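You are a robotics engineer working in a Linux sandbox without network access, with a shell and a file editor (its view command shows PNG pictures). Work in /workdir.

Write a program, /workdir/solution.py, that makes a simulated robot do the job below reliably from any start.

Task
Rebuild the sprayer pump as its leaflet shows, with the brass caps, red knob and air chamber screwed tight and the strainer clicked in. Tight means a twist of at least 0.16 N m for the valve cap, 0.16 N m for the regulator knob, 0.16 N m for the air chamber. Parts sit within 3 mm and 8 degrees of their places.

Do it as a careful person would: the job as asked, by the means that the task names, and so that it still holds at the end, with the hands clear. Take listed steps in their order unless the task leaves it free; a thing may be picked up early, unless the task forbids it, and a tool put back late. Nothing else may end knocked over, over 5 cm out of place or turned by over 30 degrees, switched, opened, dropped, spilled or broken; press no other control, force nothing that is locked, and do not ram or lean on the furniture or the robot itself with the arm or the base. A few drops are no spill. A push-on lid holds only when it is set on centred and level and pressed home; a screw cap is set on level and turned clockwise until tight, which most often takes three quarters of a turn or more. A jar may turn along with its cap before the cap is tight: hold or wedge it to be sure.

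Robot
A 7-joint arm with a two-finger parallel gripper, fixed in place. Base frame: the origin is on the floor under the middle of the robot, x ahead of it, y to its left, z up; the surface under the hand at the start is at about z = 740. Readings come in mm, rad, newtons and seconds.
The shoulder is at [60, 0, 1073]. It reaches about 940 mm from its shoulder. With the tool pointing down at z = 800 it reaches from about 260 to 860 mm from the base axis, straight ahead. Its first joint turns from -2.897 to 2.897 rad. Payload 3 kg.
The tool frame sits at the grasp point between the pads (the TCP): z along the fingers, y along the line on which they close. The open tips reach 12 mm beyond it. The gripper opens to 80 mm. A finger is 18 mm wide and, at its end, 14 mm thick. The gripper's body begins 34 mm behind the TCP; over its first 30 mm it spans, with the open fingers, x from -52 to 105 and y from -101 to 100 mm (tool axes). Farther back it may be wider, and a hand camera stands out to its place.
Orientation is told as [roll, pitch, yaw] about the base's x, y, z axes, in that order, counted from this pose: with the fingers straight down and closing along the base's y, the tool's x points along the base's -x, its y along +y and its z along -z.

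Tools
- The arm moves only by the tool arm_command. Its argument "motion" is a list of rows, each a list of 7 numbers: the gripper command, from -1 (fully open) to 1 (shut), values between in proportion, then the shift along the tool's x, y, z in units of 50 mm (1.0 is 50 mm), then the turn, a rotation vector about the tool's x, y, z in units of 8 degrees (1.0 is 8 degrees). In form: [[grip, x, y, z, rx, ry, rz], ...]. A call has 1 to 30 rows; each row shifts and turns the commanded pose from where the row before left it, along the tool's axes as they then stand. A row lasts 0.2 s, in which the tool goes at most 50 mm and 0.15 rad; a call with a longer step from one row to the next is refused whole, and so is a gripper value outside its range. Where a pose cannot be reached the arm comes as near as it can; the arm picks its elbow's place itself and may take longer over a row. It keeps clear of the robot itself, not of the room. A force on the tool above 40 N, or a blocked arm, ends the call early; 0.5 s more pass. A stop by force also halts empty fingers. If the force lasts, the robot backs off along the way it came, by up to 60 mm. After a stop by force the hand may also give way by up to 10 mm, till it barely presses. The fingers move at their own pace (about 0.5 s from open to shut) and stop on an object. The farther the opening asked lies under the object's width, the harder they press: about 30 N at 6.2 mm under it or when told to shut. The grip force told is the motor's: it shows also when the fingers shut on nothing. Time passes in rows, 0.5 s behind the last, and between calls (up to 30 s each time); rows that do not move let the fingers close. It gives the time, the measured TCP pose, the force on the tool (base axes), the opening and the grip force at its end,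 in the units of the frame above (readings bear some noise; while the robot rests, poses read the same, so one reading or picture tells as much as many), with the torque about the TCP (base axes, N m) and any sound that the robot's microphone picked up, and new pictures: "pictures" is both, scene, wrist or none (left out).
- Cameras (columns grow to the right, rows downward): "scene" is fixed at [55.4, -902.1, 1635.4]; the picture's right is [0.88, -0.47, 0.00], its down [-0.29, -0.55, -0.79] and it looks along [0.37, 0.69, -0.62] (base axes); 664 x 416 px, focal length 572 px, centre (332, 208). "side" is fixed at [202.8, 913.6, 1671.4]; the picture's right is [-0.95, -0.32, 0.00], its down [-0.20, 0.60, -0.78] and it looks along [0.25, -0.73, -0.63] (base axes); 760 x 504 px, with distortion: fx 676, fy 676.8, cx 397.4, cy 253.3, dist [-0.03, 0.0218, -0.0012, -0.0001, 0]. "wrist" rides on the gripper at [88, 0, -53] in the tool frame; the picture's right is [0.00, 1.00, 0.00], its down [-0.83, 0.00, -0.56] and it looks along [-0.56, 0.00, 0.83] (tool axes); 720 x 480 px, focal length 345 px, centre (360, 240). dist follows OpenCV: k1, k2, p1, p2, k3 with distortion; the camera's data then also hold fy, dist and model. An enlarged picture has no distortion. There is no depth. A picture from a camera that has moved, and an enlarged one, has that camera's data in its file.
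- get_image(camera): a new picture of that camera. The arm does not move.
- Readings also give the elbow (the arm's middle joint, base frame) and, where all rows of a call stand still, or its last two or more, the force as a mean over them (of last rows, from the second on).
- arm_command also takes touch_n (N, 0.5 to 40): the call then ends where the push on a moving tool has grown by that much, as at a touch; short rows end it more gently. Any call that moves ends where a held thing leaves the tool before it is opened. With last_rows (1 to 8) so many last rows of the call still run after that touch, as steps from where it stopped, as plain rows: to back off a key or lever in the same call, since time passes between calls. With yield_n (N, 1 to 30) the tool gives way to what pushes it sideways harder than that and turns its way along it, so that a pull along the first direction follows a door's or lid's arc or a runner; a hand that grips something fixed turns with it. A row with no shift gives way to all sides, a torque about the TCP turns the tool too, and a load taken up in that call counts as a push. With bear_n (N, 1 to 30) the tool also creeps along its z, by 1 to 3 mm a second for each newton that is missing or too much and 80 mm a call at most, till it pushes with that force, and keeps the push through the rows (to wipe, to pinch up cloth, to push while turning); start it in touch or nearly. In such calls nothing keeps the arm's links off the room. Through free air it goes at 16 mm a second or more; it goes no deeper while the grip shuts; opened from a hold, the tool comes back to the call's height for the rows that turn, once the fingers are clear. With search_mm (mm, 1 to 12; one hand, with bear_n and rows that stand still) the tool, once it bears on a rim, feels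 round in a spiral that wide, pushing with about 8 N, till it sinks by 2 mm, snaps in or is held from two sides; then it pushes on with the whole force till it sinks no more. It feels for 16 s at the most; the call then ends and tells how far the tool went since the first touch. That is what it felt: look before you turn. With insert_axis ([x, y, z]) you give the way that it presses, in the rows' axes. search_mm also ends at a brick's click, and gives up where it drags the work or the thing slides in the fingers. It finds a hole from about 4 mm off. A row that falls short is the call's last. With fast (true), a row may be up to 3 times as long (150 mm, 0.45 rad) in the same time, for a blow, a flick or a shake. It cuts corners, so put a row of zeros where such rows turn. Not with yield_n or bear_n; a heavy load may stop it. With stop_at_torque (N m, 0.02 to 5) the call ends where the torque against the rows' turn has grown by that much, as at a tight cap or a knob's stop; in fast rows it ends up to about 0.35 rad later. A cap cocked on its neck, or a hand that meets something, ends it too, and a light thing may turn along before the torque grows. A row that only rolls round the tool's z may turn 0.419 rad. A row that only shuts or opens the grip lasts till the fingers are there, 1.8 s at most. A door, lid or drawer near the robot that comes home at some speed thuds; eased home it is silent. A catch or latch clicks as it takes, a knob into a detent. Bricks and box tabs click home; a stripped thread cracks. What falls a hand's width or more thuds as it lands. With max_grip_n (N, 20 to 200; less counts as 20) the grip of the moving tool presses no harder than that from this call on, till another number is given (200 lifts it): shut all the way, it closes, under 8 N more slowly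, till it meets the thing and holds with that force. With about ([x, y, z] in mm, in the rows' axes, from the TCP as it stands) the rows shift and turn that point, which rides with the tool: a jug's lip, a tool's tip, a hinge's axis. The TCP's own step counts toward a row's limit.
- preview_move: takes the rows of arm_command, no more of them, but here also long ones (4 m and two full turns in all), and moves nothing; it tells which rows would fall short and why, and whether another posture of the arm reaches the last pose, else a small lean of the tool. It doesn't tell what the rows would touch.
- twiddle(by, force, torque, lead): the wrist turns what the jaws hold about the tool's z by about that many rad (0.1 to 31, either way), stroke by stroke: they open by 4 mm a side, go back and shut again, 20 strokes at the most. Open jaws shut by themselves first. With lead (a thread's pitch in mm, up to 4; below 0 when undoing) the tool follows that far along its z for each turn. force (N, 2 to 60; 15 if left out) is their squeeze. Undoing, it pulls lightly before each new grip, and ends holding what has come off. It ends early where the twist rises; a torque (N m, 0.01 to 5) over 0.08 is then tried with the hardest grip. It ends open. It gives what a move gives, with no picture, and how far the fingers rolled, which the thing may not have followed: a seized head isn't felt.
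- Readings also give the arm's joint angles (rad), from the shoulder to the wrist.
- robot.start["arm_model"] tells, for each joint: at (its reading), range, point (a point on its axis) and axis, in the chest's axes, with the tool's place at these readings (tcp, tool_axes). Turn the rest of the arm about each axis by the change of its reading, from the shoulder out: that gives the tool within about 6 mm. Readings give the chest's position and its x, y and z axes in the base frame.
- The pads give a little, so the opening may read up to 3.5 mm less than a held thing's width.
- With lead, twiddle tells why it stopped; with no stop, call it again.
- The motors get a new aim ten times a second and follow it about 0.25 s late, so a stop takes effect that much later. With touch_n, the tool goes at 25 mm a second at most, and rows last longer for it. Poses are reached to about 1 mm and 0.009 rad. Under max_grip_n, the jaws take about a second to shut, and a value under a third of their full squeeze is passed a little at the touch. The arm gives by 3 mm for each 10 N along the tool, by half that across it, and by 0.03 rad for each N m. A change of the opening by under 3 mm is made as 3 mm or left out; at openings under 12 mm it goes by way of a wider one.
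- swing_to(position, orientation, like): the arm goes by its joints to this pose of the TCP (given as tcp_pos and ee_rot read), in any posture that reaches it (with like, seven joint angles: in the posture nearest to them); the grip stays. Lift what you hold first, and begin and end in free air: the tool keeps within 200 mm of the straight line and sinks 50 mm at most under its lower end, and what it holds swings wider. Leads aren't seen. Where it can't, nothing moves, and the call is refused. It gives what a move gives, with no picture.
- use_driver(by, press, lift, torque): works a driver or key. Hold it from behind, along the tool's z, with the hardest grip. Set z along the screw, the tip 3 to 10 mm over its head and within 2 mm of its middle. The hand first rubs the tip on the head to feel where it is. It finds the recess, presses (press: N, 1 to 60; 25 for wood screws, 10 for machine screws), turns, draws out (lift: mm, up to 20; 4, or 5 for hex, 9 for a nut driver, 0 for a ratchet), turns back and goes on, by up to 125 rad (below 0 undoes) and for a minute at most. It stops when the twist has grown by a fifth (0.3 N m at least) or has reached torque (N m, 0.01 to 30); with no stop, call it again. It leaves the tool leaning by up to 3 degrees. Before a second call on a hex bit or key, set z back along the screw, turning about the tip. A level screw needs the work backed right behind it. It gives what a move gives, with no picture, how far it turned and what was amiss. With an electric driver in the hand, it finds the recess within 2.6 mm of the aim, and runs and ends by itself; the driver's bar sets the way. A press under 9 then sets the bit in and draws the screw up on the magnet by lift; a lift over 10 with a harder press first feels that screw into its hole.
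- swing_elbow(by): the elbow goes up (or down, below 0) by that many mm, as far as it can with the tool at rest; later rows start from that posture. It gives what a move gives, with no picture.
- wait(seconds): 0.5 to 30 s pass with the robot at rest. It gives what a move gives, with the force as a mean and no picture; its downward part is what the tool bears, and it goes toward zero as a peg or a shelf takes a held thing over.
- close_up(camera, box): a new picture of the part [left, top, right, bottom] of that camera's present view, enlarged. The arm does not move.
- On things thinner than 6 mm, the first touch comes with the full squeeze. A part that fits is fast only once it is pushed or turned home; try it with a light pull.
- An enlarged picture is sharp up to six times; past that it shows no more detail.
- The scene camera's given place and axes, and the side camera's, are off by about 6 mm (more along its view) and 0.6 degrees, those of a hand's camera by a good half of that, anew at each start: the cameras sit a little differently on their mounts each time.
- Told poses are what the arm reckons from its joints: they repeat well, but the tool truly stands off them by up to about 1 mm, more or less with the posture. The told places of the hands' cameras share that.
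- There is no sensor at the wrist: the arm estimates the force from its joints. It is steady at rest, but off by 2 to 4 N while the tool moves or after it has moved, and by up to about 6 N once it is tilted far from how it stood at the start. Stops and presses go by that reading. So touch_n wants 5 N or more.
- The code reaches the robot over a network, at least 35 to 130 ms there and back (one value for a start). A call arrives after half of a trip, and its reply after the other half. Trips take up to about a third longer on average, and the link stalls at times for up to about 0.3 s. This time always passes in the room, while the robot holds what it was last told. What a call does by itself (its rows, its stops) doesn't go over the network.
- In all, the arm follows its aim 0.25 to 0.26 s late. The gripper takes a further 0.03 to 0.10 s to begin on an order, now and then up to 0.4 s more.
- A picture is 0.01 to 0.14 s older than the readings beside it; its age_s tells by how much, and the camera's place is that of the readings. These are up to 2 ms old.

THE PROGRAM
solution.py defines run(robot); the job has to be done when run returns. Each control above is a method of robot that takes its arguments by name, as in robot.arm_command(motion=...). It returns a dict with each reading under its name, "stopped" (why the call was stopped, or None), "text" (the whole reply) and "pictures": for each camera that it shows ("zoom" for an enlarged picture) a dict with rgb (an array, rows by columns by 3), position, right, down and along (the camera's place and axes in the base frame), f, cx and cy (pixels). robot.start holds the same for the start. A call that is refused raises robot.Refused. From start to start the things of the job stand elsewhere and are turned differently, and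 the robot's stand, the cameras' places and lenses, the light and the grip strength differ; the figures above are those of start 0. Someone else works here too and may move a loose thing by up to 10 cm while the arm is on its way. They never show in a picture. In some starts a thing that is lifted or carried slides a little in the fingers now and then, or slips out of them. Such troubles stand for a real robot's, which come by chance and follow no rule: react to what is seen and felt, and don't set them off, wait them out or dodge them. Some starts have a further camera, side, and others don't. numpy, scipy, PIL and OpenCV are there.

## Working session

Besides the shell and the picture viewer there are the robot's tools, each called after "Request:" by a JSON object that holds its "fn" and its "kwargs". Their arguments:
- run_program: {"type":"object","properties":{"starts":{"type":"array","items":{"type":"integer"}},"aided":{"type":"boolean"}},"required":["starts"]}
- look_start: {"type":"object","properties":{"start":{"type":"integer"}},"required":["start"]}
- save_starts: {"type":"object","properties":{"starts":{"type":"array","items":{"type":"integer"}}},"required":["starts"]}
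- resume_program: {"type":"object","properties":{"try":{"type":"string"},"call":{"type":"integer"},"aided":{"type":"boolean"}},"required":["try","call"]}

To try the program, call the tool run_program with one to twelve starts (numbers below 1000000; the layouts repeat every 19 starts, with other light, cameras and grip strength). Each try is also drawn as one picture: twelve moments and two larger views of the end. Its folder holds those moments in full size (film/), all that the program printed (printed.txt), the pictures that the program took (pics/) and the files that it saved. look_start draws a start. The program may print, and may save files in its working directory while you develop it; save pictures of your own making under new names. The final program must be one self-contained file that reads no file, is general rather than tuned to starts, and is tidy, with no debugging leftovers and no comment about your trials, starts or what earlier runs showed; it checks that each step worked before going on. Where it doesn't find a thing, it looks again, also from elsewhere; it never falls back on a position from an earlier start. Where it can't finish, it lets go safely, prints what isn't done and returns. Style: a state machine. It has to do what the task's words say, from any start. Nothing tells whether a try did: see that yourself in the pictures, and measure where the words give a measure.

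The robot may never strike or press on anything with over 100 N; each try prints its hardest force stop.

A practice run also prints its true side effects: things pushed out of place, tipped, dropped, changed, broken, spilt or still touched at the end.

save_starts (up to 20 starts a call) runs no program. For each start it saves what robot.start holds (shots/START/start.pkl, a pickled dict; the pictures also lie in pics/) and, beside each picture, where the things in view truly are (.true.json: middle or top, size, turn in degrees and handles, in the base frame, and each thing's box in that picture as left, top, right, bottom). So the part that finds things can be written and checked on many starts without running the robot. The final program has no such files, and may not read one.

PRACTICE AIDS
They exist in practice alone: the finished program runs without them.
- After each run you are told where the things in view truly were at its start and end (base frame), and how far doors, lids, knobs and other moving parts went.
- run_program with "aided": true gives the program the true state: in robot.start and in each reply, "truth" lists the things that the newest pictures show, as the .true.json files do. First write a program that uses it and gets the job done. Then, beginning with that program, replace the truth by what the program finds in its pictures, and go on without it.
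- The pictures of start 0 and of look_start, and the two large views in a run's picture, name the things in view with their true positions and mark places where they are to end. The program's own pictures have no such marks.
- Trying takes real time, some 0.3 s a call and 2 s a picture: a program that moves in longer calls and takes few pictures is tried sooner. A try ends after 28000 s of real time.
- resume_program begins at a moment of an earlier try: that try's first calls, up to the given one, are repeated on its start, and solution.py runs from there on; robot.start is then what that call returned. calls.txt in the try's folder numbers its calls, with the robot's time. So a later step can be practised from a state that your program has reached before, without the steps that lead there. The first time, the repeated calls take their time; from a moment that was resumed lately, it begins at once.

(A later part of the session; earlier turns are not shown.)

View /workdir/dev/m.png

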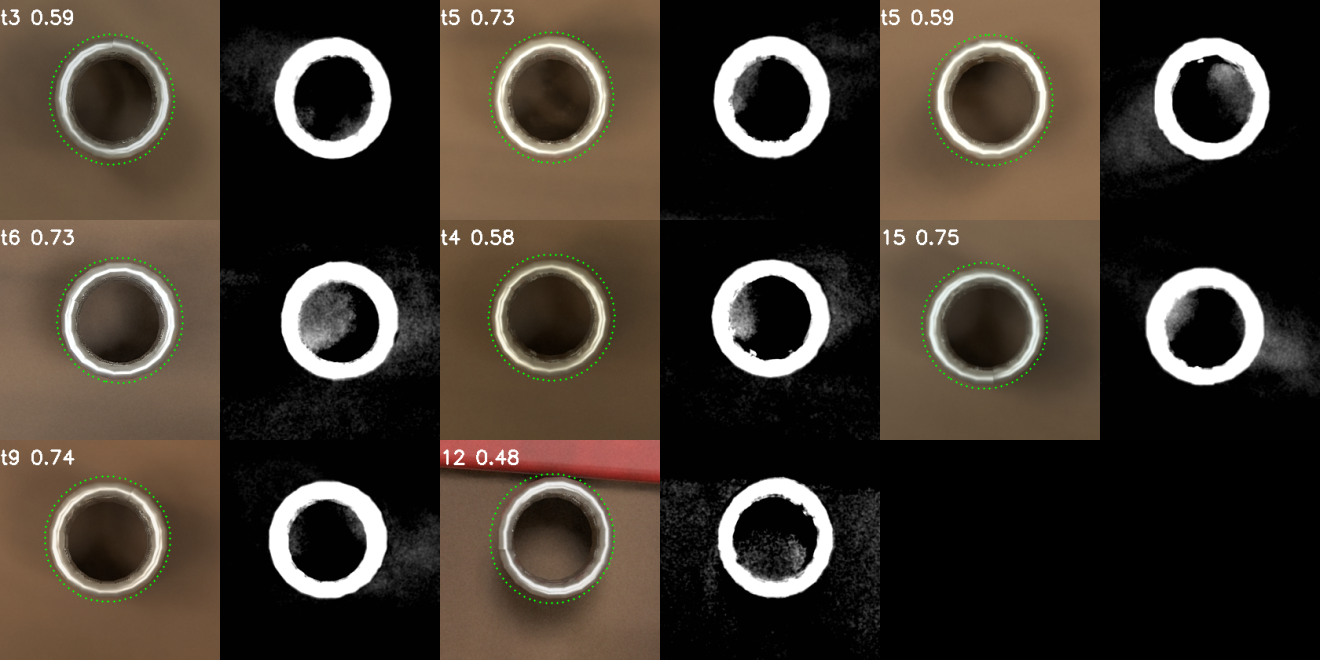

